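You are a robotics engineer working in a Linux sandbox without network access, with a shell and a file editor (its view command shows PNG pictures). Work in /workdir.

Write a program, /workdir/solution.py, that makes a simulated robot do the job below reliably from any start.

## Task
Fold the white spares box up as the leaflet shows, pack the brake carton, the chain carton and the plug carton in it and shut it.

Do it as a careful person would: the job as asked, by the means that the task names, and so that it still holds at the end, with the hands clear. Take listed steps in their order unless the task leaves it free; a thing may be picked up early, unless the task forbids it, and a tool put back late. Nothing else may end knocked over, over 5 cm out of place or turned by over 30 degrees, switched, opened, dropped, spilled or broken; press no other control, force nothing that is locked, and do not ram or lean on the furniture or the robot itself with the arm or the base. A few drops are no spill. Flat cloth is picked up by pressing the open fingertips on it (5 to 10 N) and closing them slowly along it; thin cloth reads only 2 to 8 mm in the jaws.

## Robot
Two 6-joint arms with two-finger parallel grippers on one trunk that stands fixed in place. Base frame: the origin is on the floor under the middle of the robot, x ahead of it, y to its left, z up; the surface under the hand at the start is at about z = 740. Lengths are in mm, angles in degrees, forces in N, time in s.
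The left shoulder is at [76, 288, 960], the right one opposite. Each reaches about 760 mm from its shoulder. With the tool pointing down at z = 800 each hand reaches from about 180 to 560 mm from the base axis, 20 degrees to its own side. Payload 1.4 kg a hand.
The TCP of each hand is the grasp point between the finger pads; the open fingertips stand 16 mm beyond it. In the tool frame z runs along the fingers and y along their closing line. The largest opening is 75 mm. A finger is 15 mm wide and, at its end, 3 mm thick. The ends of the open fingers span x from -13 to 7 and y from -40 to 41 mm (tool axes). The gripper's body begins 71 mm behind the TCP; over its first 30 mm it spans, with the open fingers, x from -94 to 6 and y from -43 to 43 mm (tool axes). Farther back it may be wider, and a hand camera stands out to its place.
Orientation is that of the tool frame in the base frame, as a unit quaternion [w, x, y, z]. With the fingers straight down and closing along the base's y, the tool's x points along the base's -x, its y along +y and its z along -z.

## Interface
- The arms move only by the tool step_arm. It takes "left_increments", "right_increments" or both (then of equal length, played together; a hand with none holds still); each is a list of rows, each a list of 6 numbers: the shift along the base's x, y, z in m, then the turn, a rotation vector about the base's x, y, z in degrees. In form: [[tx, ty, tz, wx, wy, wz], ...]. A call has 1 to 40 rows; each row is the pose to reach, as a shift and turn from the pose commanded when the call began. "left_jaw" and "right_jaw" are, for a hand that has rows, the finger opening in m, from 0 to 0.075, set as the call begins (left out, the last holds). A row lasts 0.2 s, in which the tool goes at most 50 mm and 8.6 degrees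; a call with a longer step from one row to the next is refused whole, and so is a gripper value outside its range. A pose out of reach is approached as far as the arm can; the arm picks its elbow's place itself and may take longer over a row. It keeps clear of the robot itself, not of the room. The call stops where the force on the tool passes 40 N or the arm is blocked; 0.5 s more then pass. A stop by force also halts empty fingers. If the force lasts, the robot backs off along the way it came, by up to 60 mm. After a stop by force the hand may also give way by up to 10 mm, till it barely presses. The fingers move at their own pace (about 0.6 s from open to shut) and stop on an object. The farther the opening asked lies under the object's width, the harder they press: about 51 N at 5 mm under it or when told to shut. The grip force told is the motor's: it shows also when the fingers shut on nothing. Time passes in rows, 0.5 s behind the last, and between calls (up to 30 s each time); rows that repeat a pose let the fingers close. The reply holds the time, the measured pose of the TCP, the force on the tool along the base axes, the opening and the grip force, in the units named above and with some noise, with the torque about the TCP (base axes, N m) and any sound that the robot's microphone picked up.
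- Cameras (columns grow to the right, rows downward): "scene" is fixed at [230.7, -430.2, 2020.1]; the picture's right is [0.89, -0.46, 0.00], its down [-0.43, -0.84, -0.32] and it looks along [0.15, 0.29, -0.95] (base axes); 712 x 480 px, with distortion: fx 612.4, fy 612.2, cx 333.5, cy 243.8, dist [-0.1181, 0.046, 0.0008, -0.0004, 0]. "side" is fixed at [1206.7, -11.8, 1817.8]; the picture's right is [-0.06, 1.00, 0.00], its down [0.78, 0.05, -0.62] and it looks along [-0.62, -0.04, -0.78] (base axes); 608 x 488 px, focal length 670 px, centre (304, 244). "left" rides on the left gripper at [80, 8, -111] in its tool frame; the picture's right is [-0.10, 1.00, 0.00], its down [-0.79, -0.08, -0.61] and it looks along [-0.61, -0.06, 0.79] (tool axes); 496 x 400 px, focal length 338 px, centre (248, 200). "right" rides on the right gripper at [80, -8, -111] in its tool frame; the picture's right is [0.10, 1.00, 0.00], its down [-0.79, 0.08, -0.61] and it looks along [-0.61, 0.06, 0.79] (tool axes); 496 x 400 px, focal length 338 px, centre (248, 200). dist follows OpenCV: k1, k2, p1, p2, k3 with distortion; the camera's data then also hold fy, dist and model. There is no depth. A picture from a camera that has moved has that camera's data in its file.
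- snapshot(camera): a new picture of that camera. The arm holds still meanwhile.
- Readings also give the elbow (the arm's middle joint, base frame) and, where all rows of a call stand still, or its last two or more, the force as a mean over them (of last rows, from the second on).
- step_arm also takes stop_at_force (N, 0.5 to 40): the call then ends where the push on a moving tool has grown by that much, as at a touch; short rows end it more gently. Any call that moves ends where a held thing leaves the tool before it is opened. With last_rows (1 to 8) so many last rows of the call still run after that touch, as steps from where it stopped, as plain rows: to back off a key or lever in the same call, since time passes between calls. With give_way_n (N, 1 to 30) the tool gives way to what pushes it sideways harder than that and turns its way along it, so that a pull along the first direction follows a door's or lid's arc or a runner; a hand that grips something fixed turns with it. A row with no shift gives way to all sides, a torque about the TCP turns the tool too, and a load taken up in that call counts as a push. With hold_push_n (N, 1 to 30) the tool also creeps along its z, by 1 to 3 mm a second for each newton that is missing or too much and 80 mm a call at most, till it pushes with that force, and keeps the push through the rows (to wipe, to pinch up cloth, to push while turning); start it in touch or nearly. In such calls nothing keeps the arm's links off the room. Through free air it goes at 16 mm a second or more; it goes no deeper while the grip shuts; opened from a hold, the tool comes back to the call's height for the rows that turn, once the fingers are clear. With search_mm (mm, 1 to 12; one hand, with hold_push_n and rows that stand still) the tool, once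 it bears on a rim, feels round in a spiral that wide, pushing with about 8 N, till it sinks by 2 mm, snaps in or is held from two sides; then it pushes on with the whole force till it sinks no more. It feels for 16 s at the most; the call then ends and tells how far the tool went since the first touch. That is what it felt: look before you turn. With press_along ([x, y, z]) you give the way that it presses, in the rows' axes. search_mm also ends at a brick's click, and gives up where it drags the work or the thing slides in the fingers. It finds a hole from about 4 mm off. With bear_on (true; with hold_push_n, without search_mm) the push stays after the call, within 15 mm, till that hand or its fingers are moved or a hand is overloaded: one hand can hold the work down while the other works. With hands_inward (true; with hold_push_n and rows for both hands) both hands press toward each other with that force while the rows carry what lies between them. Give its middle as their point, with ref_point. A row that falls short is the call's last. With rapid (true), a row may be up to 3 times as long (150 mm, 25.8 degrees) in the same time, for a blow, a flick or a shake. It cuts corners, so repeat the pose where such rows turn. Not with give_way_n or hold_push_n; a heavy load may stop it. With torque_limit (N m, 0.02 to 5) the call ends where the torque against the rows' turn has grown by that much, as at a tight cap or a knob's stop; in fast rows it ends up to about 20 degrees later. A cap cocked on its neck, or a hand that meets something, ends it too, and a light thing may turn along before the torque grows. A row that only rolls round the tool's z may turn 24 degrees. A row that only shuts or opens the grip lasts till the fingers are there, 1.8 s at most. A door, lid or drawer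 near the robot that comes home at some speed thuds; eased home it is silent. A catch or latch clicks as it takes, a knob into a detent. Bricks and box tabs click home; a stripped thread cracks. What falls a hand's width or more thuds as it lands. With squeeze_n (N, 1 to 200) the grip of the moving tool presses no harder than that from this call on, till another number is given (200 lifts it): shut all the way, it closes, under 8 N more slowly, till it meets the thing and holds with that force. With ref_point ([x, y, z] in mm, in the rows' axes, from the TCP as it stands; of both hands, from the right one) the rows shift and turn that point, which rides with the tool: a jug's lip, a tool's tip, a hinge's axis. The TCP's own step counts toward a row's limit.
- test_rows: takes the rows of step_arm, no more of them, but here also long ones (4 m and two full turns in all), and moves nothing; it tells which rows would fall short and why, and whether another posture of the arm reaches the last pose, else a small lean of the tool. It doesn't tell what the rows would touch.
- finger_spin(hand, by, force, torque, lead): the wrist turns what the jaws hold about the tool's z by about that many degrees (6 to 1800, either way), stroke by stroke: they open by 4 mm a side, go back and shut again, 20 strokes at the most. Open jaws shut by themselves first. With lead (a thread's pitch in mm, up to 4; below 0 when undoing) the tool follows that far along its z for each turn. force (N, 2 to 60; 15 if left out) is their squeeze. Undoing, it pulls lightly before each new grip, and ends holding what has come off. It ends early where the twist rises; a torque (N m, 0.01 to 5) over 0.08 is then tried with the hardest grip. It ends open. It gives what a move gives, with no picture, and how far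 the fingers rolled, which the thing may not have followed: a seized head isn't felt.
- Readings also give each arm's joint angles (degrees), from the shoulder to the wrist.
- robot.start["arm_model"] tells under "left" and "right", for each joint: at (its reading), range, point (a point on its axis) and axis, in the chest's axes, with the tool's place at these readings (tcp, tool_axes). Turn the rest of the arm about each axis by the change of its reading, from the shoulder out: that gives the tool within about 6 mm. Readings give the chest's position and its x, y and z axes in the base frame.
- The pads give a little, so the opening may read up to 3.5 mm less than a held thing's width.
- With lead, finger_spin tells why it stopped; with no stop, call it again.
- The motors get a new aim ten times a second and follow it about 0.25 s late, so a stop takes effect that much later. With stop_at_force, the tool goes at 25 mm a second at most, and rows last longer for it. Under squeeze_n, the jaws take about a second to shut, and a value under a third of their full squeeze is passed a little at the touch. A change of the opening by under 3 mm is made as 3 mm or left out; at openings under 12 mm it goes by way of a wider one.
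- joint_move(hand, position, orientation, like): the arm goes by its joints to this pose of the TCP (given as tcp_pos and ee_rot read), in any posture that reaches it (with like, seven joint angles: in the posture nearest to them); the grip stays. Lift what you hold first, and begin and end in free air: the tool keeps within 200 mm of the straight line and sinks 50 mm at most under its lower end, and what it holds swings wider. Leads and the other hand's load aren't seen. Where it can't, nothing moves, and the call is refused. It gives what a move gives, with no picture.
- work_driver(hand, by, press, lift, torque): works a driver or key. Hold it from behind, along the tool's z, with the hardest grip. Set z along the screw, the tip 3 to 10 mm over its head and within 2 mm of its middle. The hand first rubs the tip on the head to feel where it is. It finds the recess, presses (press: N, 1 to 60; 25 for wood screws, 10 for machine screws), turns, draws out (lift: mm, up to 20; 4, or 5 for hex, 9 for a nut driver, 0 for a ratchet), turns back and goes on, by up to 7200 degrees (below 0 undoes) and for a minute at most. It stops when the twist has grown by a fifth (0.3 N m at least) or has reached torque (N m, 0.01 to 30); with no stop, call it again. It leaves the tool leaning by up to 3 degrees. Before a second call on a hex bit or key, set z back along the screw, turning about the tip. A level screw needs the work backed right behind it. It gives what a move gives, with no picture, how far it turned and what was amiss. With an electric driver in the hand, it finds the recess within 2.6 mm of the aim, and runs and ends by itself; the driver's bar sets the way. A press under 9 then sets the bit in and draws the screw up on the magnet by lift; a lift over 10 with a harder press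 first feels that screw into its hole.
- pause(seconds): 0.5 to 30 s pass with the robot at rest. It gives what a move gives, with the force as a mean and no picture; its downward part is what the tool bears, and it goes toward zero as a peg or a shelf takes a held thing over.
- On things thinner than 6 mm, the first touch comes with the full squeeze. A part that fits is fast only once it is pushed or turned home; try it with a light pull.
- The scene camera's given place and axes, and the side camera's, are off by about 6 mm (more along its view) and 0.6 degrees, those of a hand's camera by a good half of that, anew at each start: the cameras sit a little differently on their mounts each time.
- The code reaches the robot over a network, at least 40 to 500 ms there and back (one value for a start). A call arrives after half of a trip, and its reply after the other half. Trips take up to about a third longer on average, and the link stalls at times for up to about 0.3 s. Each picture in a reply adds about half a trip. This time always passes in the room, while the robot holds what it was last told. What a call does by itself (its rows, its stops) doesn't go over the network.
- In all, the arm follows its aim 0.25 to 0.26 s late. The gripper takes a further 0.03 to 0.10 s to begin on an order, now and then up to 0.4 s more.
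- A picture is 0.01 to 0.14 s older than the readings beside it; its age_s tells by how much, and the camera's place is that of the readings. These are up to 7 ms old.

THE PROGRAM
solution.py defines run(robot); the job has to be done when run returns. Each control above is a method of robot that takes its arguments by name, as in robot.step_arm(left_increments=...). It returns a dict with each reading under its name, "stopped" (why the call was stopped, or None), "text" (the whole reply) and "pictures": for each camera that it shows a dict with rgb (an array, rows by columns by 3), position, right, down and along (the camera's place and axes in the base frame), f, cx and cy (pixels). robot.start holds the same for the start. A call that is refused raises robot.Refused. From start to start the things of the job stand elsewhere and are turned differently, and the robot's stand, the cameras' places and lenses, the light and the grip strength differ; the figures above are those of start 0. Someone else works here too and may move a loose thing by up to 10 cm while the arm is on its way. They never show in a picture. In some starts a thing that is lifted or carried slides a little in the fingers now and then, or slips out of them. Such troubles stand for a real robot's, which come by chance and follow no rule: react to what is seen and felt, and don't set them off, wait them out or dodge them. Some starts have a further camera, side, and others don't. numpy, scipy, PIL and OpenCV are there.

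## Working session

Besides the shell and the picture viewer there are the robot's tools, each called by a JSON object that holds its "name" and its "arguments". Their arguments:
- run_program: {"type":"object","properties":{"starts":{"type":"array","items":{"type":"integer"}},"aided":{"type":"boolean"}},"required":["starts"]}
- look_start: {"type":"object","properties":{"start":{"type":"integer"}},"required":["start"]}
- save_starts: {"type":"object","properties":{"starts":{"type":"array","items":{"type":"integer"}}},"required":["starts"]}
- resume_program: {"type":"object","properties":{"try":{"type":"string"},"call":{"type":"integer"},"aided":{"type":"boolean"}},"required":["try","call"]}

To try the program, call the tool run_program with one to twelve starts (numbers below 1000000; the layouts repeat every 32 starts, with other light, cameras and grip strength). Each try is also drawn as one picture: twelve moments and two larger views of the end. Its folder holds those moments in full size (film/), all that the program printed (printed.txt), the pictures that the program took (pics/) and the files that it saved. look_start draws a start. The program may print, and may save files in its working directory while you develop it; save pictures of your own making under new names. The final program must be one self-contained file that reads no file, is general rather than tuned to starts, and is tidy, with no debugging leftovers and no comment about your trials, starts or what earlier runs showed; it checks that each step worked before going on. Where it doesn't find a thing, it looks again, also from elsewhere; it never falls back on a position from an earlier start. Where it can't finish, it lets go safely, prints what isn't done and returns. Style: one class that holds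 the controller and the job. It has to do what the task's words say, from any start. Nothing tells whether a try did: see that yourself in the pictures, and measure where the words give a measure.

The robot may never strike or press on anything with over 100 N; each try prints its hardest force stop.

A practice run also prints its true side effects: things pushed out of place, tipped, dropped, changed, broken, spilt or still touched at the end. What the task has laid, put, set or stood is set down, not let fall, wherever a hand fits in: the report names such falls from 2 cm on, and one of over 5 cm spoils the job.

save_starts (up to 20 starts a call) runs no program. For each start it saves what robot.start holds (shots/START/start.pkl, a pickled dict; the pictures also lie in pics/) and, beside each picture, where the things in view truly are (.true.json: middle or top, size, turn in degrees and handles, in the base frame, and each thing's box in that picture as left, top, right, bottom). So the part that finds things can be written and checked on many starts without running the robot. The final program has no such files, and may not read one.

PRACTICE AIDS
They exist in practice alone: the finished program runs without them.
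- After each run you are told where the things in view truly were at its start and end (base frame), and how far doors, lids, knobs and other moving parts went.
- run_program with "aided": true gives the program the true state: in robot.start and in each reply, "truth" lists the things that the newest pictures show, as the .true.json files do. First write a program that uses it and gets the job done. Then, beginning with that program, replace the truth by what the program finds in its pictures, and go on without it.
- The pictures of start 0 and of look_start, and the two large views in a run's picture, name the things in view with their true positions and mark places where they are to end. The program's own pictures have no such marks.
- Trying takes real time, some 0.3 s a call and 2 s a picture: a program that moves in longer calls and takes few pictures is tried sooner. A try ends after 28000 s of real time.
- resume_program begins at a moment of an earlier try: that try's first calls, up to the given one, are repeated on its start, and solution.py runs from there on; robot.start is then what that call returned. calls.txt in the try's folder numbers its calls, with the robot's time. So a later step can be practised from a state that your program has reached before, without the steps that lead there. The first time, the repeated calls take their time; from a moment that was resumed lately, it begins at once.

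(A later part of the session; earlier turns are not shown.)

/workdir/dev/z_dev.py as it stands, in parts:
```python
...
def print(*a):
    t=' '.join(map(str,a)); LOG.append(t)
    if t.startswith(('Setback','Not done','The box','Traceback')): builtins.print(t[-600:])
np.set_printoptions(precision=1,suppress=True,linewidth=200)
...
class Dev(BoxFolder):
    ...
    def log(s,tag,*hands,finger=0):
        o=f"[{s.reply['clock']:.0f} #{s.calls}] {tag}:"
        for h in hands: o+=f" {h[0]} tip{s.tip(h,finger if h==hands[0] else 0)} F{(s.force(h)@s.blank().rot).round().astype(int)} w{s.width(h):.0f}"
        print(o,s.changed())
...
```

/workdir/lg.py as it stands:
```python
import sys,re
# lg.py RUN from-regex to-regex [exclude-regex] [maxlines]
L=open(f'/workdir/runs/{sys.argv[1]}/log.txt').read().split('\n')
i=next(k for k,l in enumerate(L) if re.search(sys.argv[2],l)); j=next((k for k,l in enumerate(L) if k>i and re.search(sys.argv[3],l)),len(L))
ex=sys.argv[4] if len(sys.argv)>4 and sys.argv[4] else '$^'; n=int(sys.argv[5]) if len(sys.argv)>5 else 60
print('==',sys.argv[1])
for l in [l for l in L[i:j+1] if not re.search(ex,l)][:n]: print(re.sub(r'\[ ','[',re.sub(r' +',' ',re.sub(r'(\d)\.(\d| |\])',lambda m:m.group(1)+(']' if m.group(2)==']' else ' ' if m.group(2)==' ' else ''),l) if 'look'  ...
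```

{"name": "run_program", "arguments": {"starts": [6,18,21,25,28,27], "aided": true}}

```text
start 6: the program ran to its end; ended at 1263 s after 758 calls; force stops 0; side effects: none; picture: runs/084_start6/film.png
truly, at the start (base frame, mm): white spares box middle [421.0, 162.0, 741.0], turned -1.0 degrees; brake carton middle [388.0, -184.0, 762.0], turned -77.0 degrees; white spares box inside top [421.0, 164.0, 743.0], turned -1.0 degrees; chain carton middle [472.0, -171.0, 761.0], turned -87.0 degrees; plug carton middle [556.0, -158.0, 763.0], turned -78.0 degrees; white spares box left front ear middle [299.0, 61.0, 741.0], turned to -0.0 degrees (shut 90.0, open 0.0); white spares box left side middle [300.0, 164.0, 741.0], turned to 0.0 degrees (shut 90.0, open 0.0); white spares box front wall middle [419.0, 61.0, 741.0], turned to -0.0 degrees (shut 90.0, open 0.0); white spares box left back ear middle [301.0, 264.0, 741.0], turned to 0.0 degrees (shut 90.0, open 0.0); white spares box wall top middle [419.0, 34.0, 741.0], turned to -0.0 degrees (shut 90.0, open 0.0); white spares box inner wall middle [419.0, 7.0, 741.0], turned to -0.0 degrees (shut 90.0, open 0.0); white spares box back wall middle [422.0, 263.0, 741.0], turned to -0.0 degrees (shut 90.0, open 0.0); white spares box left lid wing middle [313.0, 363.0, 741.0], turned to 0.0 degrees (shut 90.0, open 0.0); white spares box right front ear middle [540.0, 58.0, 741.0], turned to -0.0 degrees (shut 90.0, open 0.0); white spares box right side middle [541.0, 161.0, 741.0], turned to 0.0 degrees (shut 90.0, open 0.0); white spares box lid middle [423.0, 358.0, 741.0], turned to 0.0 degrees (shut 90.0, open 0.0)
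truly, at the end (base frame, mm): white spares box middle [402.0, 166.0, 741.0], turned 7.0 degrees; brake carton middle [353.0, 169.0, 753.0], turned -84.0 degrees; white spares box inside top [402.0, 168.0, 743.0], turned 7.0 degrees; chain carton middle [412.0, 175.0, 752.0], turned -83.0 degrees; plug carton middle [459.0, 183.0, 754.0], turned -84.0 degrees; white spares box left back ear middle [325.0, 231.0, 765.0], turned to 89.5 degrees (shut 90.0, open 0.0); white spares box back wall middle [393.0, 244.0, 766.0], turned to 87.5 degrees (shut 90.0, open 0.0); white spares box right back ear middle [462.0, 248.0, 766.0], turned to 89.5 degrees (shut 90.0, open 0.0); white spares box lid middle [401.0, 173.0, 787.0], turned to 94.5 degrees (shut 90.0, open 0.0); white spares box left lid wing middle [311.0, 160.0, 769.0], turned to 93.0 degrees (shut 90.0, open 0.0); white spares box left side middle [307.0, 155.0, 766.0], turned to 91.5 degrees (shut 90.0, open 0.0); spares board middle [468.0, -172.0, 746.0], turned -81.0 degrees; white spares box right lid wing middle [492.0, 182.0, 769.0], turned to 92.9 degrees (shut 90.0, open 0.0); white spares box right side middle [498.0, 178.0, 766.0], turned to 89.6 degrees (shut 90.0, open 0.0); orange t-shirt middle [653.0, -352.0, 775.0], its own corners (two of the hem, then the upper outer ends) [[648.0, -433.0, 742.0], [630.0, -357.0, 741.0], [751.0, -336.0, 741.0], [580.0, -413.0, 743.0]], the middle of its top edge [706.0, -261.0, 742.0], 17% lying open
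truly, parts that move: white spares box left front ear turns from 90 (shut) to 0 (open) degrees: -0 at the start, -43.4 to 146.9 on the way, 89.6 at the end; white spares box left side turns from 90 (shut) to 0 (open) degrees: 0 at the start, 0 to 152 on the way, 91.5 at the end; white spares box front wall turns from 90 (shut) to 0 (open) degrees: -0 at the start, -0 to 90.6 on the way, 89.5 at the end; white spares box left back ear turns from 90 (shut) to 0 (open) degrees: 0 at the start, -43.9 to 140.4 on the way, 89.5 at the end; white spares box wall top turns from 90 (shut) to 0 (open) degrees: -0 at the start, -0 to 98.2 on the way, 81.3 at the end; white spares box inner wall turns from 90 (shut) to 0 (open) degrees: -0 at the start, -0 to 106.6 on the way, 97.8 at the end; white spares box back wall turns from 90 (shut) to 0 (open) degrees: -0 at the start, -1.4 to 90.6 on the way, 87.5 at the end; white spares box left lid wing turns from 90 (shut) to 0 (open) degrees: 0 at the start, 0 to 157.9 on the way, 93 at the end
The box is folded, packed and shut.

start 18: the program ran to its end; ended at 1144 s after 753 calls; force stops 1, the hardest at 40 N; side effects: none; picture: runs/084_start18/film.png
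truly, at the start (base frame, mm): white spares box middle [336.0, 110.0, 741.0], turned -48.0 degrees; brake carton middle [340.0, -367.0, 762.0], turned -14.0 degrees; white spares box inside top [337.0, 111.0, 743.0], turned -48.0 degrees; chain carton middle [366.0, -286.0, 761.0], turned -24.0 degrees; plug carton middle [392.0, -205.0, 763.0], turned -15.0 degrees; white spares box front wall middle [261.0, 42.0, 741.0], turned to -0.0 degrees (shut 90.0, open 0.0); white spares box wall top middle [240.0, 24.0, 741.0], turned to -0.0 degrees (shut 90.0, open 0.0); white spares box inner wall middle [220.0, 6.0, 741.0], turned to -0.0 degrees (shut 90.0, open 0.0); spares board middle [365.0, -291.0, 746.0], turned -18.0 degrees; white spares box left front ear middle [179.0, 131.0, 741.0], turned to -0.0 degrees (shut 90.0, open 0.0); white spares box right front ear middle [340.0, -48.0, 741.0], turned to -0.0 degrees (shut 90.0, open 0.0); white spares box left side middle [255.0, 200.0, 741.0], turned to 0.0 degrees (shut 90.0, open 0.0); white spares box right side middle [416.0, 20.0, 741.0], turned to 0.0 degrees (shut 90.0, open 0.0); white spares box back wall middle [411.0, 177.0, 741.0], turned to -0.0 degrees (shut 90.0, open 0.0); white spares box left back ear middle [329.0, 266.0, 741.0], turned to 0.0 degrees (shut 90.0, open 0.0); white spares box right back ear middle [491.0, 87.0, 741.0], turned to 0.0 degrees (shut 90.0, open 0.0)
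truly, at the end (base frame, mm): white spares box middle [407.0, 178.0, 742.0], turned -21.0 degrees; brake carton middle [340.0, -367.0, 762.0], turned -14.0 degrees; white spares box inside top [408.0, 179.0, 743.0], turned -21.0 degrees; chain carton middle [366.0, -286.0, 761.0], turned -24.0 degrees; plug carton middle [392.0, -205.0, 763.0], turned -15.0 degrees; white spares box left lid wing middle [377.0, 404.0, 742.0], turned to 0.3 degrees (shut 90.0, open 0.0); white spares box left back ear middle [344.0, 308.0, 765.0], turned to -19.3 degrees (shut 90.0, open 0.0); spares board middle [365.0, -291.0, 746.0], turned -18.0 degrees; white spares box lid flap middle [511.0, 446.0, 742.0], turned to 1.2 degrees (shut 90.0, open 0.0); white spares box lid middle [478.0, 361.0, 742.0], turned to -0.0 degrees (shut 90.0, open 0.0); white spares box left side middle [317.0, 213.0, 766.0], turned to 89.3 degrees (shut 90.0, open 0.0); white spares box back wall middle [444.0, 272.0, 742.0], turned to -0.0 degrees (shut 90.0, open 0.0); orange t-shirt middle [603.0, -452.0, 775.0], its own corners (two of the hem, then the upper outer ends) [[598.0, -533.0, 742.0], [580.0, -457.0, 741.0], [701.0, -436.0, 741.0], [530.0, -513.0, 743.0]], the middle of its top edge [656.0, -361.0, 742.0], 17% lying open; white spares box left front ear middle [318.0, 134.0, 766.0], turned to 89.5 degrees (shut 90.0, open 0.0); white spares box right lid wing middle [582.0, 324.0, 742.0], turned to 0.4 degrees (shut 90.0, open 0.0); white spares box right back ear middle [547.0, 229.0, 763.0], turned to -22.4 degrees (shut 90.0, open 0.0)
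truly, parts that move: white spares box front wall turns from 90 (shut) to 0 (open) degrees: -0 at the start, -0 to 90.6 on the way, 14.6 at the end; white spares box wall top turns from 90 (shut) to 0 (open) degrees: -0 at the start, -3.5 to 98.4 on the way, 23.5 at the end; white spares box inner wall turns from 90 (shut) to 0 (open) degrees: -0 at the start, -0 to 125.8 on the way, 71.2 at the end; white spares box left front ear turns from 90 (shut) to 0 (open) degrees: -0 at the start, -39.5 to 154.3 on the way, 89.5 at the end; white spares box right front ear turns from 90 (shut) to 0 (open) degrees: -0 at the start, -44.3 to 140.2 on the way, 81.1 at the end; white spares box left side turns from 90 (shut) to 0 (open) degrees: 0 at the start, 0 to 151 on the way, 89.3 at the end; white spares box right side turns from 90 (shut) to 0 (open) degrees: 0 at the start, 0 to 152.2 on the way, 79 at the end; white spares box back wall turns from 90 (shut) to 0 (open) degrees: -0 at the start, -1.3 to 12.9 on the way, -0 at the end
Setback (side walls up): the left arm met something
Setback (front wall rolled in): the front stays at 50 degrees
Setback (back ears in): the front wall is not in the hand
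Setback (back ears in): the front wall is not in the hand
Setback (back ears in): the front wall is not in the hand
Setback (back ears in): the front wall is not in the hand
Setback (back ears in): the front wall is not in the hand
Not done: back ears in, back wall up, wings and flap folded, cartons packed, lid shut

start 21: the program ran to its end; ended at 542 s after 456 calls; force stops 1, the hardest at 40 N; side effects: none; picture: runs/084_start21/film.png
truly, at the start (base frame, mm): white spares box middle [335.0, 311.0, 741.0], turned -23.0 degrees; brake carton middle [268.0, -50.0, 762.0], turned -84.0 degrees; white spares box inside top [336.0, 313.0, 743.0], turned -23.0 degrees; chain carton middle [353.0, -47.0, 761.0], turned -94.0 degrees; plug carton middle [438.0, -44.0, 763.0], turned -85.0 degrees; spares board middle [348.0, -47.0, 746.0], turned -88.0 degrees; white spares box left side middle [224.0, 359.0, 741.0], turned to 0.0 degrees (shut 90.0, open 0.0); white spares box left front ear middle [184.0, 265.0, 741.0], turned to -0.0 degrees (shut 90.0, open 0.0); white spares box front wall middle [296.0, 219.0, 741.0], turned to -0.0 degrees (shut 90.0, open 0.0); white spares box wall top middle [285.0, 194.0, 741.0], turned to -0.0 degrees (shut 90.0, open 0.0); white spares box inner wall middle [274.0, 169.0, 741.0], turned to -0.0 degrees (shut 90.0, open 0.0); white spares box left back ear middle [264.0, 451.0, 741.0], turned to 0.0 degrees (shut 90.0, open 0.0); white spares box back wall middle [375.0, 404.0, 741.0], turned to -0.0 degrees (shut 90.0, open 0.0); white spares box right front ear middle [406.0, 170.0, 741.0], turned to -0.0 degrees (shut 90.0, open 0.0); white spares box right side middle [446.0, 264.0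, 741.0], turned to 0.0 degrees (shut 90.0, open 0.0); white spares box right back ear middle [485.0, 356.0, 741.0], turned to 0.0 degrees (shut 90.0, open 0.0)
truly, at the end (base frame, mm): white spares box middle [307.0, -415.0, 743.0], turned -31.0 degrees; brake carton middle [268.0, -50.0, 762.0], turned -84.0 degrees; white spares box inside top [308.0, -414.0, 745.0], turned -31.0 degrees; chain carton middle [353.0, -47.0, 761.0], turned -94.0 degrees; plug carton middle [438.0, -44.0, 763.0], turned -85.0 degrees; white spares box inner wall middle [262.0, -491.0, 793.0], turned to 44.0 degrees (shut 90.0, open 0.0); white spares box wall top middle [251.0, -508.0, 777.0], turned to 55.7 degrees (shut 90.0, open 0.0); white spares box left front ear middle [210.0, -445.0, 764.0], turned to 86.7 degrees (shut 90.0, open 0.0); white spares box front wall middle [258.0, -495.0, 756.0], turned to 50.4 degrees (shut 90.0, open 0.0); white spares box right front ear middle [325.0, -516.0, 761.0], turned to 86.9 degrees (shut 90.0, open 0.0); white spares box left side middle [224.0, -366.0, 770.0], turned to 89.3 degrees (shut 90.0, open 0.0); white spares box right side middle [389.0, -467.0, 765.0], turned to 89.6 degrees (shut 90.0, open 0.0); white spares box left back ear middle [267.0, -278.0, 776.0], turned to -21.7 degrees (shut 90.0, open 0.0); white spares box back wall middle [359.0, -330.0, 750.0], turned to 0.3 degrees (shut 90.0, open 0.0); white spares box right back ear middle [450.0, -390.0, 771.0], turned to -24.4 degrees (shut 90.0, open 0.0); white spares box lid middle [409.0, -249.0, 757.0], turned to 0.9 degrees (shut 90.0, open 0.0)
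truly, parts that move: white spares box left side turns from 90 (shut) to 0 (open) degrees: 0 at the start, 0 to 152.4 on the way, 89.3 at the end; white spares box left front ear turns from 90 (shut) to 0 (open) degrees: -0 at the start, -45.1 to 143.9 on the way, 86.7 at the end; white spares box front wall turns from 90 (shut) to 0 (open) degrees: -0 at the start, -0.1 to 90.6 on the way, 50.4 at the end; white spares box wall top turns from 90 (shut) to 0 (open) degrees: -0 at the start, -0 to 98.5 on the way, 55.7 at the end; white spares box inner wall turns from 90 (shut) to 0 (open) degrees: -0 at the start, -0 to 77.6 on the way, 44 at the end; white spares box left back ear turns from 90 (shut) to 0 (open) degrees: 0 at the start, -45.5 to 0.3 on the way, -21.7 at the end; white spares box back wall turns from 90 (shut) to 0 (open) degrees: -0 at the start, -2 to 3.3 on the way, 0.3 at the end; white spares box right front ear turns from 90 (shut) to 0 (open) degrees: -0 at the start, -49.7 to 140.7 on the way, 86.9 at the end
Setback (front wall rolled in): the right arm met something
Setback (front wall rolled in): the box is lost from sight
Setback (front wall rolled in): the box cannot be moved to where both hands reach it
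Setback (front wall rolled in): the box cannot be moved to where both hands reach it
Setback (front wall rolled in): the box cannot be moved to where both hands reach it
Not done: front wall rolled in, back ears in, back wall up, wings and flap folded, cartons packed, lid shut

start 25: the program ran to its end; ended at 1759 s after 1039 calls; force stops 2, the hardest at 44 N; side effects: none; picture: runs/084_start25/film.png
truly, at the start (base frame, mm): white spares box middle [514.0, 62.0, 741.0], turned 101.0 degrees; brake carton middle [382.0, -203.0, 762.0], turned -73.0 degrees; white spares box inside top [512.0, 62.0, 743.0], turned 101.0 degrees; chain carton middle [465.0, -185.0, 761.0], turned -83.0 degrees; plug carton middle [548.0, -167.0, 763.0], turned -74.0 degrees; white spares box right lid wing middle [297.0, 133.0, 741.0], turned to 0.0 degrees (shut 90.0, open 0.0); white spares box lid middle [321.0, 25.0, 741.0], turned to 0.0 degrees (shut 90.0, open 0.0); white spares box right back ear middle [393.0, 161.0, 741.0], turned to 0.0 degrees (shut 90.0, open 0.0); white spares box back wall middle [415.0, 43.0, 741.0], turned to -0.0 degrees (shut 90.0, open 0.0); white spares box lid flap middle [232.0, 8.0, 741.0], turned to 0.0 degrees (shut 90.0, open 0.0); white spares box left lid wing middle [339.0, -84.0, 741.0], turned to 0.0 degrees (shut 90.0, open 0.0); white spares box right side middle [491.0, 180.0, 741.0], turned to 0.0 degrees (shut 90.0, open 0.0); white spares box left back ear middle [438.0, -75.0, 741.0], turned to 0.0 degrees (shut 90.0, open 0.0); white spares box left side middle [537.0, -57.0, 741.0], turned to 0.0 degrees (shut 90.0, open 0.0); white spares box right front ear middle [592.0, 199.0, 741.0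], turned to -0.0 degrees (shut 90.0, open 0.0); white spares box front wall middle [613.0, 81.0, 741.0], turned to -0.0 degrees (shut 90.0, open 0.0)
truly, at the end (base frame, mm): white spares box middle [406.0, 169.0, 741.0], turned 10.0 degrees; white spares box inside top [406.0, 170.0, 743.0], turned 10.0 degrees; chain carton middle [414.0, 178.0, 752.0], turned -80.0 degrees; plug carton middle [461.0, 187.0, 754.0], turned -81.0 degrees; white spares box left back ear middle [326.0, 229.0, 765.0], turned to 89.5 degrees (shut 90.0, open 0.0); white spares box back wall middle [393.0, 245.0, 766.0], turned to 87.4 degrees (shut 90.0, open 0.0); white spares box right back ear middle [462.0, 253.0, 766.0], turned to 89.4 degrees (shut 90.0, open 0.0); white spares box lid middle [405.0, 176.0, 790.0], turned to 92.3 degrees (shut 90.0, open 0.0); white spares box left lid wing middle [316.0, 157.0, 772.0], turned to 93.7 degrees (shut 90.0, open 0.0); spares board middle [460.0, -187.0, 746.0], turned -78.0 degrees; white spares box left side middle [311.0, 152.0, 766.0], turned to 91.4 degrees (shut 90.0, open 0.0); white spares box right lid wing middle [495.0, 188.0, 772.0], turned to 93.6 degrees (shut 90.0, open 0.0); white spares box right side middle [501.0, 185.0, 766.0], turned to 89.2 degrees (shut 90.0, open 0.0)
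truly, parts that move: white spares box right lid wing turns from 90 (shut) to 0 (open) degrees: 0 at the start, -1.3 to 158.3 on the way, 93.6 at the end; white spares box lid turns from 90 (shut) to 0 (open) degrees: 0 at the start, -3.7 to 92.3 on the way, 92.3 at the end; white spares box right back ear turns from 90 (shut) to 0 (open) degrees: 0 at the start, -44.9 to 139.3 on the way, 89.4 at the end; white spares box back wall turns from 90 (shut) to 0 (open) degrees: -0 at the start, -1.4 to 90.5 on the way, 87.4 at the end; white spares box lid flap turns from 90 (shut) to 0 (open) degrees: 0 at the start, -3.1 to 102.5 on the way, 87.3 at the end; white spares box left lid wing turns from 90 (shut) to 0 (open) degrees: 0 at the start, 0 to 158.4 on the way, 93.7 at the end; white spares box right side turns from 90 (shut) to 0 (open) degrees: 0 at the start, 0 to 152.2 on the way, 89.2 at the end; white spares box left back ear turns from 90 (shut) to 0 (open) degrees: 0 at the start, -41.6 to 144.3 on the way, 89.5 at the end
Setback (side walls up): the left arm met something
Setback (side walls up): the left arm met something
Setback (back ears in): the box does not get to its place
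The box is folded, packed and shut.

start 28: the program ran to its end; ended at 1223 s after 731 calls; force stops 0; side effects: none; picture: runs/084_start28/film.png
truly, at the start (base frame, mm): white spares box middle [472.0, 82.0, 741.0], turned -25.0 degrees; brake carton middle [324.0, -234.0, 762.0], turned -161.0 degrees; white spares box inside top [473.0, 83.0, 743.0], turned -25.0 degrees; chain carton middle [346.0, -316.0, 761.0], turned -171.0 degrees; plug carton middle [368.0, -398.0, 763.0], turned -162.0 degrees; white spares box left front ear middle [320.0, 40.0, 741.0], turned to -0.0 degrees (shut 90.0, open 0.0); white spares box inner wall middle [407.0, -59.0, 741.0], turned to -0.0 degrees (shut 90.0, open 0.0); white spares box wall top middle [418.0, -34.0, 741.0], turned to -0.0 degrees (shut 90.0, open 0.0); white spares box front wall middle [430.0, -9.0, 741.0], turned to -0.0 degrees (shut 90.0, open 0.0); white spares box left side middle [363.0, 133.0, 741.0], turned to 0.0 degrees (shut 90.0, open 0.0); spares board middle [345.0, -311.0, 746.0], turned -165.0 degrees; white spares box left back ear middle [406.0, 224.0, 741.0], turned to 0.0 degrees (shut 90.0, open 0.0); white spares box right front ear middle [538.0, -62.0, 741.0], turned to -0.0 degrees (shut 90.0, open 0.0); white spares box back wall middle [515.0, 173.0, 741.0], turned to -0.0 degrees (shut 90.0, open 0.0); white spares box right side middle [582.0, 31.0, 741.0], turned to 0.0 degrees (shut 90.0, open 0.0); white spares box left lid wing middle [457.0, 309.0, 741.0], turned to 0.0 degrees (shut 90.0, open 0.0)
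truly, at the end (base frame, mm): white spares box middle [407.0, 161.0, 741.0], turned 8.0 degrees; brake carton middle [358.0, 161.0, 753.0], turned -81.0 degrees; white spares box inside top [406.0, 163.0, 743.0], turned 8.0 degrees; chain carton middle [418.0, 170.0, 752.0], turned -81.0 degrees; spares board middle [345.0, -311.0, 746.0], turned -165.0 degrees; white spares box left back ear middle [328.0, 224.0, 765.0], turned to 89.5 degrees (shut 90.0, open 0.0); white spares box back wall middle [395.0, 238.0, 766.0], turned to 88.3 degrees (shut 90.0, open 0.0); white spares box right back ear middle [465.0, 244.0, 766.0], turned to 89.4 degrees (shut 90.0, open 0.0); white spares box lid middle [406.0, 168.0, 789.0], turned to 92.5 degrees (shut 90.0, open 0.0); white spares box left lid wing middle [316.0, 152.0, 770.0], turned to 92.9 degrees (shut 90.0, open 0.0); white spares box left side middle [312.0, 148.0, 766.0], turned to 91.4 degrees (shut 90.0, open 0.0); white spares box right lid wing middle [496.0, 178.0, 770.0], turned to 92.9 degrees (shut 90.0, open 0.0); orange t-shirt middle [653.0, -452.0, 775.0], its own corners (two of the hem, then the upper outer ends) [[648.0, -533.0, 742.0], [630.0, -457.0, 741.0], [751.0, -436.0, 741.0], [580.0, -513.0, 743.0]], the middle of its top edge [706.0, -361.0, 742.0], 17% lying open; white spares box right side middle [502.0, 175.0, 766.0], turned to 89.3 degrees (shut 90.0, open 0.0)
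truly, parts that move: white spares box left front ear turns from 90 (shut) to 0 (open) degrees: -0 at the start, -41.2 to 138.8 on the way, 89.6 at the end; white spares box inner wall turns from 90 (shut) to 0 (open) degrees: -0 at the start, -0 to 110.7 on the way, 99.7 at the end; white spares box wall top turns from 90 (shut) to 0 (open) degrees: -0 at the start, -0 to 98.5 on the way, 79.3 at the end; white spares box front wall turns from 90 (shut) to 0 (open) degrees: -0 at the start, -0.3 to 90.7 on the way, 89.5 at the end; white spares box left side turns from 90 (shut) to 0 (open) degrees: 0 at the start, 0 to 151.4 on the way, 91.4 at the end; white spares box left back ear turns from 90 (shut) to 0 (open) degrees: 0 at the start, -41.6 to 139.6 on the way, 89.5 at the end; white spares box right front ear turns from 90 (shut) to 0 (open) degrees: -0 at the start, -42.1 to 146.8 on the way, 89.6 at the end; white spares box back wall turns from 90 (shut) to 0 (open) degrees: -0 at the start, -1.9 to 90.5 on the way, 88.3 at the end
The box is folded, packed and shut.

start 27: the program ran to its end; ended at 1572 s after 1062 calls; force stops 1, the hardest at 40 N; side effects: none; picture: runs/084_start27/film.png
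truly, at the start (base frame, mm): white spares box middle [423.0, 264.0, 741.0], turned -56.0 degrees; brake carton middle [438.0, -42.0, 762.0], turned -79.0 degrees; white spares box inside top [425.0, 265.0, 743.0], turned -56.0 degrees; chain carton middle [523.0, -32.0, 761.0], turned -89.0 degrees; plug carton middle [607.0, -22.0, 763.0], turned -80.0 degrees; white spares box left side middle [356.0, 364.0, 741.0], turned to 0.0 degrees (shut 90.0, open 0.0); white spares box left front ear middle [271.0, 306.0, 741.0], turned to -0.0 degrees (shut 90.0, open 0.0); white spares box front wall middle [340.0, 207.0, 741.0], turned to -0.0 degrees (shut 90.0, open 0.0); white spares box wall top middle [317.0, 192.0, 741.0], turned to -0.0 degrees (shut 90.0, open 0.0); white spares box inner wall middle [295.0, 177.0, 741.0], turned to -0.0 degrees (shut 90.0, open 0.0); white spares box left back ear middle [439.0, 420.0, 741.0], turned to 0.0 degrees (shut 90.0, open 0.0); white spares box back wall middle [507.0, 320.0, 741.0], turned to -0.0 degrees (shut 90.0, open 0.0); white spares box right side middle [491.0, 164.0, 741.0], turned to 0.0 degrees (shut 90.0, open 0.0); white spares box right front ear middle [406.0, 107.0, 741.0], turned to -0.0 degrees (shut 90.0, open 0.0); white spares box right back ear middle [574.0, 220.0, 741.0], turned to 0.0 degrees (shut 90.0, open 0.0); white spares box left lid wing middle [527.0, 467.0, 741.0], turned to 0.0 degrees (shut 90.0, open 0.0)
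truly, at the end (base frame, mm): white spares box middle [390.0, 305.0, 741.0], turned -20.0 degrees; brake carton middle [345.0, 329.0, 753.0], turned -111.0 degrees; white spares box inside top [391.0, 307.0, 743.0], turned -20.0 degrees; chain carton middle [555.0, 99.0, 749.0], turned 170.0 degrees; plug carton middle [607.0, -22.0, 763.0], turned -80.0 degrees; white spares box left lid wing middle [372.0, 523.0, 768.0], turned to 93.0 degrees (shut 90.0, open 0.0); white spares box left back ear middle [352.0, 402.0, 765.0], turned to 80.2 degrees (shut 90.0, open 0.0); white spares box left side middle [300.0, 338.0, 766.0], turned to 91.5 degrees (shut 90.0, open 0.0); white spares box back wall middle [424.0, 400.0, 743.0], turned to 4.4 degrees (shut 90.0, open 0.0); white spares box lid middle [457.0, 490.0, 749.0], turned to -1.3 degrees (shut 90.0, open 0.0); white spares box lid flap middle [485.0, 566.0, 770.0], turned to 57.4 degrees (shut 90.0, open 0.0); white spares box left front ear middle [302.0, 259.0, 765.0], turned to 89.6 degrees (shut 90.0, open 0.0); white spares box wall top middle [365.0, 236.0, 790.0], turned to 81.7 degrees (shut 90.0, open 0.0); white spares box right back ear middle [483.0, 354.0, 766.0], turned to 79.9 degrees (shut 90.0, open 0.0); white spares box inner wall middle [366.0, 240.0, 767.0], turned to 97.4 degrees (shut 90.0, open 0.0); white spares box front wall middle [364.0, 233.0, 766.0], turned to 89.5 degrees (shut 90.0, open 0.0)
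truly, parts that move: white spares box left side turns from 90 (shut) to 0 (open) degrees: 0 at the start, 0 to 151.7 on the way, 91.5 at the end; white spares box left front ear turns from 90 (shut) to 0 (open) degrees: -0 at the start, -42.4 to 147.3 on the way, 89.6 at the end; white spares box front wall turns from 90 (shut) to 0 (open) degrees: -0 at the start, -0.1 to 90.6 on the way, 89.5 at the end; white spares box wall top turns from 90 (shut) to 0 (open) degrees: -0 at the start, -0 to 98.3 on the way, 81.7 at the end; white spares box inner wall turns from 90 (shut) to 0 (open) degrees: -0 at the start, -0 to 111.5 on the way, 97.4 at the end; white spares box left back ear turns from 90 (shut) to 0 (open) degrees: 0 at the start, -42.9 to 138.4 on the way, 80.2 at the end; white spares box back wall turns from 90 (shut) to 0 (open) degrees: -0 at the start, -1.3 to 87.1 on the way, 4.4 at the end; white spares box right side turns from 90 (shut) to 0 (open) degrees: 0 at the start, 0 to 152.7 on the way, 88.8 at the end
Setback (cartons packed): the right arm met something
Setback (cartons packed): the box is lost from sight
Setback (cartons packed): the box is lost from sight
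Setback (cartons packed): the chain carton is not in the box
Setback (cartons packed): the chain carton is not in the box
Not done: cartons packed, lid shut
```

```bash
cd /workdir && cat > sb.py <<'E'
import sys,re
# sb.py RUN [lines before] [which setbacks]: the lines before setbacks
L=open(f'/workdir/runs/{sys.argv[1]}/log.txt').read().split('\n'); n=int(sys.argv[2]) if len(sys.argv)>2 else 8
idx=[k for k,l in enumerate(L) if l.startswith(('Setback','Traceback'))]
want=[int(a) for a in sys.argv[3].split(',')] if len(sys.argv)>3 else [0]
def f(l):
    l=re.sub(r'\(row \d+: ','(',l).replace(' (1 is at the shoulder)','').replace(' degrees','°').replace('; the commanded pose is now the measured one','').replace('np.int64','').replace('np.float64','')
    return re.sub(r'\[ ','[',re.sub(r' +',' ',re.sub(r'(\d)\.(\d| |\])',lambda m:m.group(1)+(']' if m.group(2)==']' else ' ' if m.group(2)==' ' else ''),l) if 'look' not in l else l))[:170]
for w in want:
    print('==',sys.argv[1],w)
    for l in L[max(0,idx[w]-n):idx[w]+1]: print(f(l))
E
python3 sb.py 084_start18 9 0; python3 sb.py 084_start25 7 0,1; python3 sb.py 084_start25 16 2;  python3 sb.py 084_start21 14 0
```

```text
== 084_start18 0
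[24 #16] STEP 0: 
 #42 look l 65/0.98 moved[-0.3 0.1 0.3] 
 #47 stopped in row 5 (left hand): touch
[50 #50] squeeze: l tip[-121 -1 0] F[-2 6 22] w47 box(336, 109, -48, 0)
[56 #52] roll 36: l tip[-119 -10 2] F[3 2 15] w10 ls=7 box(319, 117, -47, 0)
 #55 look l 55/0.96 moved[-8.3 4.3 1.2] 
 #57 look l 63/1.00 moved[-0.6 -0.4 -0.1] 
 #62 stopped in row 4 (left hand): touch
 #65 stopped in row 1 (left hand): the force on the tool passed its limit at 40 N (the readings are from after the stop); the
Setback (side walls up): the left arm met something
== 084_start25 0
[185 #99] roll 36: l tip[114 -2 18] F[-3 5 23] w43 rs=51 box(509, -4, 93, 4)
 #102 look l 93/0.86 moved[0.2 0.7 1. ] 
 #104 look l 89/0.87 moved[-0.4 0.9 0. ] 
 #109 stopped in row 5 (left hand): touch
[208 #112] squeeze: l tip[122 1 -1] F[2 5 24] w41 rs=19 box(509, -4, 94, 4)
[215 #114] roll 36: l tip[112 -1 19] F[-5 3 24] w41 rs=63 box(510, -4, 94, 4)
 #115 stopped in row 1 (left hand): the force on the tool passed its limit at 40 N (the readings are from after the stop); the
Setback (side walls up): the left arm met something
== 084_start25 1
 #220 look l 71/0.97 moved[0.4 -0.2 -0. ] 
 #223 stopped in row 2 (left hand): touch
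[411 #226] squeeze: l tip[-120 -2 3] F[-2 3 21] w42 ls=14 box(336, 262, -78, 0)
[417 #228] roll 36: l tip[-112 0 21] F[6 4 24] w42 ls=56 box(335, 263, -78, 0)
 #231 look l 75/0.96 moved[-1.6 -0.6 -0.2] 
[431 #237] pinched: l tip[-110 -2 24] F[0 -3 9] w2 ls=51 box(335, 257, -77, 0)
 #238 stopped in row 12 (left hand): the force on the tool passed its limit at 44 N (the readings are from after the stop); th
Setback (side walls up): the left arm met something
== 084_start25 2
 #603 look l 121/0.70 moved[17.1 -3.4 0.6] ls=73±3(92)
[982 #620] pinched: l tip[-106 -0 24] F[-2 2 4] w2 box(408, 176, -18, 0)
[986 #623] carried [400 170 -20]: l tip[-88 -0 25 ] F[-1 1 5] w2 box(408, 174, -19, 0)
[990 #626] let go: 
 #627 look l FAILED ((24), (0.53))
 #629 look l 115/0.69 moved[22.8 -7.2 0.6] ls=72±3(92)
[1012 #647] pinched: l tip[-105 0 26] F[0 0 2] w2 box(415, 173, -18, 0)
[1018 #651] carried [400 170 -20]: l tip[-89 -1 29 ] F[-1 1 3] w2 box(407, 174, -19, 1)
[1022 #654] let go: box(407, 174, -19, 0)
 #655 look l FAILED ((23), (0.51))
 #657 look l 114/0.68 moved[21.3 -7.3 0.5] ls=73±3(92)
[1043 #674] pinched: l tip[-105 0 23] F[-1 1 3] w2 box(413, 172, -18, 0)
[1048 #677] carried [400 170 -20]: l tip[-87 -0 24 ] F[-2 1 7] w2 box(409, 173, -19, 0)
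[1052 #680] let go: 
 #681 look l FAILED ((22), (0.49))
 #683 look l 115/0.69 moved[25.8 -9.5 0.3] ls=72±3(92)
Setback (back ears in): the box does not get to its place
== 084_start21 0
[422 #362] steer: r tip[29 -66 83] F[1 -8 2] w50 lfe=90 fw=90 wt=10 iw=8 rfe=90
[423 #363] steer: r tip[29 -52 75] F[0 -9 4] w50 wt=31 iw=13
[424 #364] steer: r tip[29 -40 64 ] F[0 -3 3] w50 lfe=92 wt=57
[425 #365] steer: r tip[29 -34 56 ] F[1 -10 6] w50 wt=69 iw=11
[426 #366] steer: r tip[28 -38 40 ] F[1 -4 7] w42 ls=90 wt=92 iw=12 rs=89 box(380, 201, -39, 0)
[427 #367] steer: r tip[29 -46 31] F[0 -11 11] w32 lfe=90 wt=98 iw=24
 #368 stopped in row 4 (right hand): the held thing left the tool
[430 #369] steer: r tip[28 -45 19] F[1 9 3] w32 iw=41
[431 #370] steer: r tip[28 -46 16 ] F[0 8 3] w32 iw=44
[432 #371] steer: r tip[29 -51 14] F[1 7 5] w27 iw=51
[433 #372] shut: r tip[29 -67 13] F[1 0 5] w21 lfe=90 wt=96 iw=62
[438 #377] seated 0: r tip[27 -71 7] F[3 -4 29] w21 fw=89
[447 #386] seated 0: r tip[25 -71 -1] F[3 -3 29] w21 wt=87 iw=76 box(380, 200, -39, 0)
 #387 stopped in row 3 (right hand): the force on the tool passed its limit at 40 N (the readings are from after the stop); th
Setback (front wall rolled in): the right arm met something
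```

```bash
cd /workdir && python3 lg.py 084_start18 'STEP 1' 'STEP 3' 'steer|touch|let go|pinched|carried|held thing|ear start|ear done|open:' 60 | cut -c1-150
```

```text
== 084_start18
[303 #222] STEP 1: 
 #247 look l 127/0.88 moved[2.5 -0.1 0.2] lfe=-12±10(-19) rfe=-12±10(-22)
 #250 look r 223/0.96 moved[-0.2 4.7 0.1] lfe=-18±3(-19) rfe=-20±3(-22)
 #252 look r 209/0.94 moved[-3.3 -1.2 0.9] 
 #254 look r 128/0.97 moved[2. 0.8 -0. ] 
 #256 look r 202/0.94 moved[-0.1 -0.1 0.3] 
[351 #260] pinned: l tip[-1 49 -1] F[4 2 19] w0 
 #262 look r 190/0.93 moved[0.6 2.7 0.2] 
[370 #269] ear over: r tip[-50 -44 28] F[1 3 2] w0 l tip[-0 46 -1] F[1 2 20] w0 lfe=154 ls=93
 #272 look r 207/0.92 moved[2.2 -1.3 -0.3] lfe=89±3(90) ls=83±3(83)
 #276 look l 176/0.95 moved[-4.3 0.6 -0.4] 
 #302 look l 131/0.87 moved[4.2 -4.5 0.1] ls=85±3(89)
[418 #307] pinned: l tip[-2 49 -0] F[3 3 20] w0 
 #309 look r 161/0.95 moved[-0.5 1. -0.3] ls=89±3(89)
[441 #316] ear over: r tip[53 -40 25] F[-2 -5 1] w0 l tip[-1 47 -0] F[1 3 20] w0 rfe=140 rs=85
 #319 look r 147/0.93 moved[0.2 1.6 0.1] rfe=81±3(81) rs=83±3(82)
 #323 look l 155/0.89 moved[-2.4 -1.8 -0.5] 
[455 #323] STEP 2: box(413, 247, -38, 0)
[475 #332] tipped 60: l tip[101 -60 83] F[-4 1 6] w2 fw=60 lfe=88 rfe=88 rs=89 bw=-1 box(401, 217, -42, 60)
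[479 #333] back: l tip[101 0 26] F[-3 -1 3] w2 fw=31 rs=92 bw=0 box(420, 243, -39, 0)
 #337 look l 103/0.64 moved[6.8 -2.1 -0.8] rfe=85±3(85) fw=30±3(31)
 #339 look l 138/0.82 moved[-1.1 -0.3 0.1] 
[488 #339] front: 
 #358 look l 124/0.89 moved[0.7 -2.8 -0.1] 
[518 #363] pinned: l tip[-29 42 0] F[-1 0 16] w0 
 #365 look r 134/0.92 moved[-0.4 3.3 -0.2] 
[548 #383] shut: r tip[28 -69 25] F[0 -4 2] w18 iw=59 lfe=90 rfe=90
[554 #388] seated 0: r tip[26 -71 20] F[5 -6 30] w18 fw=89 wt=98 iw=61
[567 #397] seated 0: r tip[25 -71 9] F[4 -8 29] w20 wt=92 iw=68 box(372, 190, -41, 0)
[581 #407] seated 0: r tip[21 -70 5] F[4 -6 27] w22 wt=90 iw=71 box(371, 189, -41, 0)
 #415 look r 137/0.98 moved[-2. -0.5 0.6] fw=51±3(52) wt=48±5(57) iw=55±5(41)
 #418 look l 84/0.67 moved[-1.1 -3.2 -0.6] wt=46±4(57) iw=53±4(41)
[614 #423] pinned: l tip[-30 40 0] F[-1 0 16] w0 
 #425 look r 49/0.94 moved[-1.2 0.9 0.3] wt=47±3(57) iw=54±3(41)
[637 #437] shut: r tip[30 -58 17] F[0 1 8] w42 fw=82 wt=1 iw=126
[647 #445] seated 0: r tip[28 -63 -7] F[4 -6 29] w33 fw=89 wt=37 iw=111
[656 #452] seated 0: r tip[27 -73 6] F[5 -3 29] w9 fw=90 wt=62 iw=118 lfe=90 lbe=-18 box(370, 189, -41, 0)
[669 #462] seated 0: r tip[26 -75 -6] F[4 -3 32] w9 wt=65 iw=115
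 #470 look r 84/0.98 moved[1.9 2.4 0. ] fw=52±3(52) wt=49±5(29) iw=57±5(72)
 #473 look l 77/0.64 moved[-1.7 -3.9 -0.6] wt=47±4(29) iw=55±4(72)
[703 #477] pinned: l tip[-32 43 0] F[0 0 17] w0 box(371, 190, -41, 0)
 #479 look r 34/0.98 moved[0.6 0.7 0.4] wt=48±3(29) iw=55±3(72)
[726 #492] shut: r tip[30 -61 17] F[3 1 18] w47 
[734 #498] seated 0: r tip[28 -70 -5] F[2 -7 30] w46 fw=68 wt=20 iw=100 lfe=90 ls=89 box(372, 191, -40, 0)
[745 #506] seated 0: r tip[28 -70 -6] F[1 -7 30] w46 wt=19 box(372, 190, -40, 0)
[756 #514] seated 0: r tip[28 -69 -5] F[1 -8 30] w46 wt=22 iw=98 box(371, 191, -40, 0)
 #522 look r 87/0.89 moved[1.9 -3. 1.2] fw=51±3(47) wt=53±5(15) iw=61±5(72)
 #525 look l 60/0.62 moved[-4.4 -2.3 -0.6] wt=52±5(15) iw=60±5(72)
Setback (front wall rolled in): the front stays at 50 degrees
[788 #533] located [367 179 -39] 07 board [364 -300 740] 162: fw=47 wt=15 iw=72 rfe=86 ls=89 rs=89 bw=0 lbe=-20 rbe=-23 lid=-0 flap=1 box(372, 187, -4
 #535 look l 172/0.77 moved[2.5 2.9 0.1] fw=39±3(47) wt=47±8(15) iw=65±6(72)
[794 #535] STEP 2: 
[804 #540] pinned: l tip[-28 41 0] F[-1 0 18] w0 
 #542 look r 65/0.94 moved[0.6 -1. 0.2] fw=41±3(47) wt=37±6(15) iw=59±5(72)
[826 #554] shut: r tip[30 -61 17] F[1 0 23] w46 
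[834 #560] seated 0: r tip[28 -68 -7] F[1 -4 29] w45 fw=74 wt=14 iw=106 lfe=103
[845 #568] seated 0: r tip[28 -67 -7] F[1 -8 29] w45 wt=13 iw=107 lfe=90 ls=89 box(372, 188, -39, 0)
[855 #576] seated 0: r tip[28 -68 -7] F[2 -6 30] w45 wt=15 iw=105
 #584 look r 81/0.95 moved[1.1 1.6 0.3] fw=50±3(48) wt=54±4(14) iw=13±5(72)
 #587 look l 136/0.62 moved[0.1 -0.5 -0.3] wt=56±4(14) iw=16±4(72)
```

```bash
cd /workdir && for r in 084_start18 084_start6 084_start28 084_start27 084_start25; do echo $r; grep -m1 -B9 -A1 "\] shut: r" runs/$r/log.txt | grep -v "look" | sed -E 's/\.[0-9]//g; s/ +/ /g; s/; the commanded.*//; s/ (lfe|rfe|ls|rs)=[0-9]+//g; s/steer: r//; s/\(1 is at the shoulder\)//' | cut -c1-110 | tail -8; done; python3 lg.py 084_start18 '#425' '#437' | cut -c1-100
```

```text
084_start18
[541 #377]  tip[ 29 -41 65] F[ 1 -14 9] w50 wt=62 iw=11
[542 #378]  tip[ 28 -38 52] F[ 3 -11 10] w50 wt=78 iw=12
[543 #379]  tip[ 28 -41 39] F[ 1 -12 7] w43 wt=96 iw=13 box(373, 190, -41, 0)
[544 #380]  tip[ 29 -47 31. ] F[ 1 -11 11] w33 wt=98 iw=29
 #381 stopped in row 2 (right hand): the held thing left the tool
 #382 stopped in row 1 (right hand): the held thing left the tool
[548 #383] shut: r tip[ 28. -69 25] F[ 0 -4 2] w18 iw=59
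[554 #388] seated 0: r tip[ 26 -71 20] F[ 5 -6 30] w18 fw=89 wt=98 iw=61
084_start6
[553 #356]  tip[ 28 -34 56] F[ 1 -10 7] w50 wt=70
[554 #357]  tip[ 28 -38 40. ] F[ 1 -7 6] w42 wt=93 iw=12 box(376, 190, -40, 0)
[556 #358]  tip[ 29 -44 29] F[ 0 -7 6] w34 wt=97 iw=30
[558 #359]  tip[ 28 -46. 18] F[-1 -8 6] w32 wt=98 iw=42
[559 #360]  tip[ 28 -46 14] F[0 3 5] w32 iw=47
[560 #361]  tip[ 30. -50. 12] F[-1 6 2] w28 iw=54
[561 #362] shut: r tip[ 29 -66 11] F[-1 1 3] w22 fw=89 wt=94 iw=65
[571 #370] seated 0: r tip[ 24 -70 -7] F[ 3 -3 29] w23 wt=89 iw=73 box(375, 190, -40, 0)
084_start28
[543 #346]  tip[ 28 -39 39] F[ 1 -9 9] w42 iw=14 wt=92
[544 #347]  tip[ 27 -44 29] F[ 0 -9 9] w36 iw=26 wt=98
 #348 stopped in row 2 (right hand): the held thing left the tool
[547 #349]  tip[ 27 -47 22] F[ 0 -9 6] w31 iw=39
[549 #350]  tip[ 28 -47 17. ] F[ 0 -1 8] w32 iw=44
[550 #351]  tip[ 29 -50 10] F[-1 7 4] w28 iw=55
[552 #352] shut: r tip[ 28 -73 10. ] F[ 0 -4 7] w8 iw=111 wt=69
 #355 heard: click, click
084_start27
[445 #338]  tip[ 28 -34 55] F[ 1 -5 6] w50 wt=68 iw=11
[446 #339]  tip[ 28 -38 39] F[ 1 -9 6] w42 wt=90 iw=12
 #340 stopped in row 2 (right hand): the held thing left the tool
[449 #341]  tip[ 28 -45 31] F[2 3 8] w32 wt=98 iw=25
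 #342 stopped in row 4 (right hand): the held thing left the tool
 #343 stopped in row 1 (right hand): the held thing left the tool
[454 #344] shut: r tip[ 28. -66 20] F[ 0 -8 1] w19 wt=96 iw=61
[459 #350] seated 0: r tip[ 26 -70 11] F[ 4 -6 29] w20 fw=90
084_start25
 #504 stopped in row 2 (right hand): the held thing left the tool
[843 #505]  tip[ 27 -45 31] F[2 3 6] w34 wt=98 iw=26
 #506 stopped in row 3 (right hand): the held thing left the tool
[846 #507]  tip[ 27 -47 23. ] F[ 0 -9 7] w31 iw=37
[848 #508]  tip[ 29 -45 13. ] F[0 1 4] w33 wt=96 iw=48
[849 #509]  tip[ 30 -49 12] F[-1 9 2] w29 wt=98 iw=53
[851 #510] shut: r tip[ 29 -67 11] F[ 1 -2 3] w19 wt=80 iw=84
 #514 heard: click, click
== 084_start18
 #425 look r 49/0.94 moved[-1.2 0.9 0.3] wt=47±3(57) iw=54±3(41)
[625 #428] steer: r tip[31 -67 66] F[-1 -4 0] w60 fw=59 wt=58
[626 #429] steer: r tip[30 -51 66] F[0 -4 3] w60 fw=61 wt=61 iw=42
[628 #430] steer: r tip[30 -41 59] F[0 -7 3] w60 wt=57
[629 #431] steer: r tip[30 -41 59] F[0 -6 -1] w60 
[631 #432] steer: r tip[29 -43 37] F[1 -9 0] w46 fw=65 wt=17 iw=104 lfe=94 rfe=94 box(371, 189, -41,
[632 #433] steer: r tip[30 -41 32] F[0 -10 0] w44 fw=72 wt=-1 iw=120 lfe=100 rfe=100 ls=92 rs=92
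[634 #434] steer: r tip[30 -40 18] F[0 -2 -1] w43 fw=82 wt=2 iw=122 lfe=91 rfe=89 ls=90 rs=91 bw=1
[634 #435] steer: r tip[30 -36 20 ] F[2 5 5] w43 fw=81 wt=4 lfe=89 bw=0 box(371, 189, -41, 0)
[636 #436] steer: r tip[30 -37 18] F[1 5 9] w42 wt=2 iw=124
[637 #437] shut: r tip[30 -58 17] F[0 1 8] w42 fw=82 wt=1 iw=126
```

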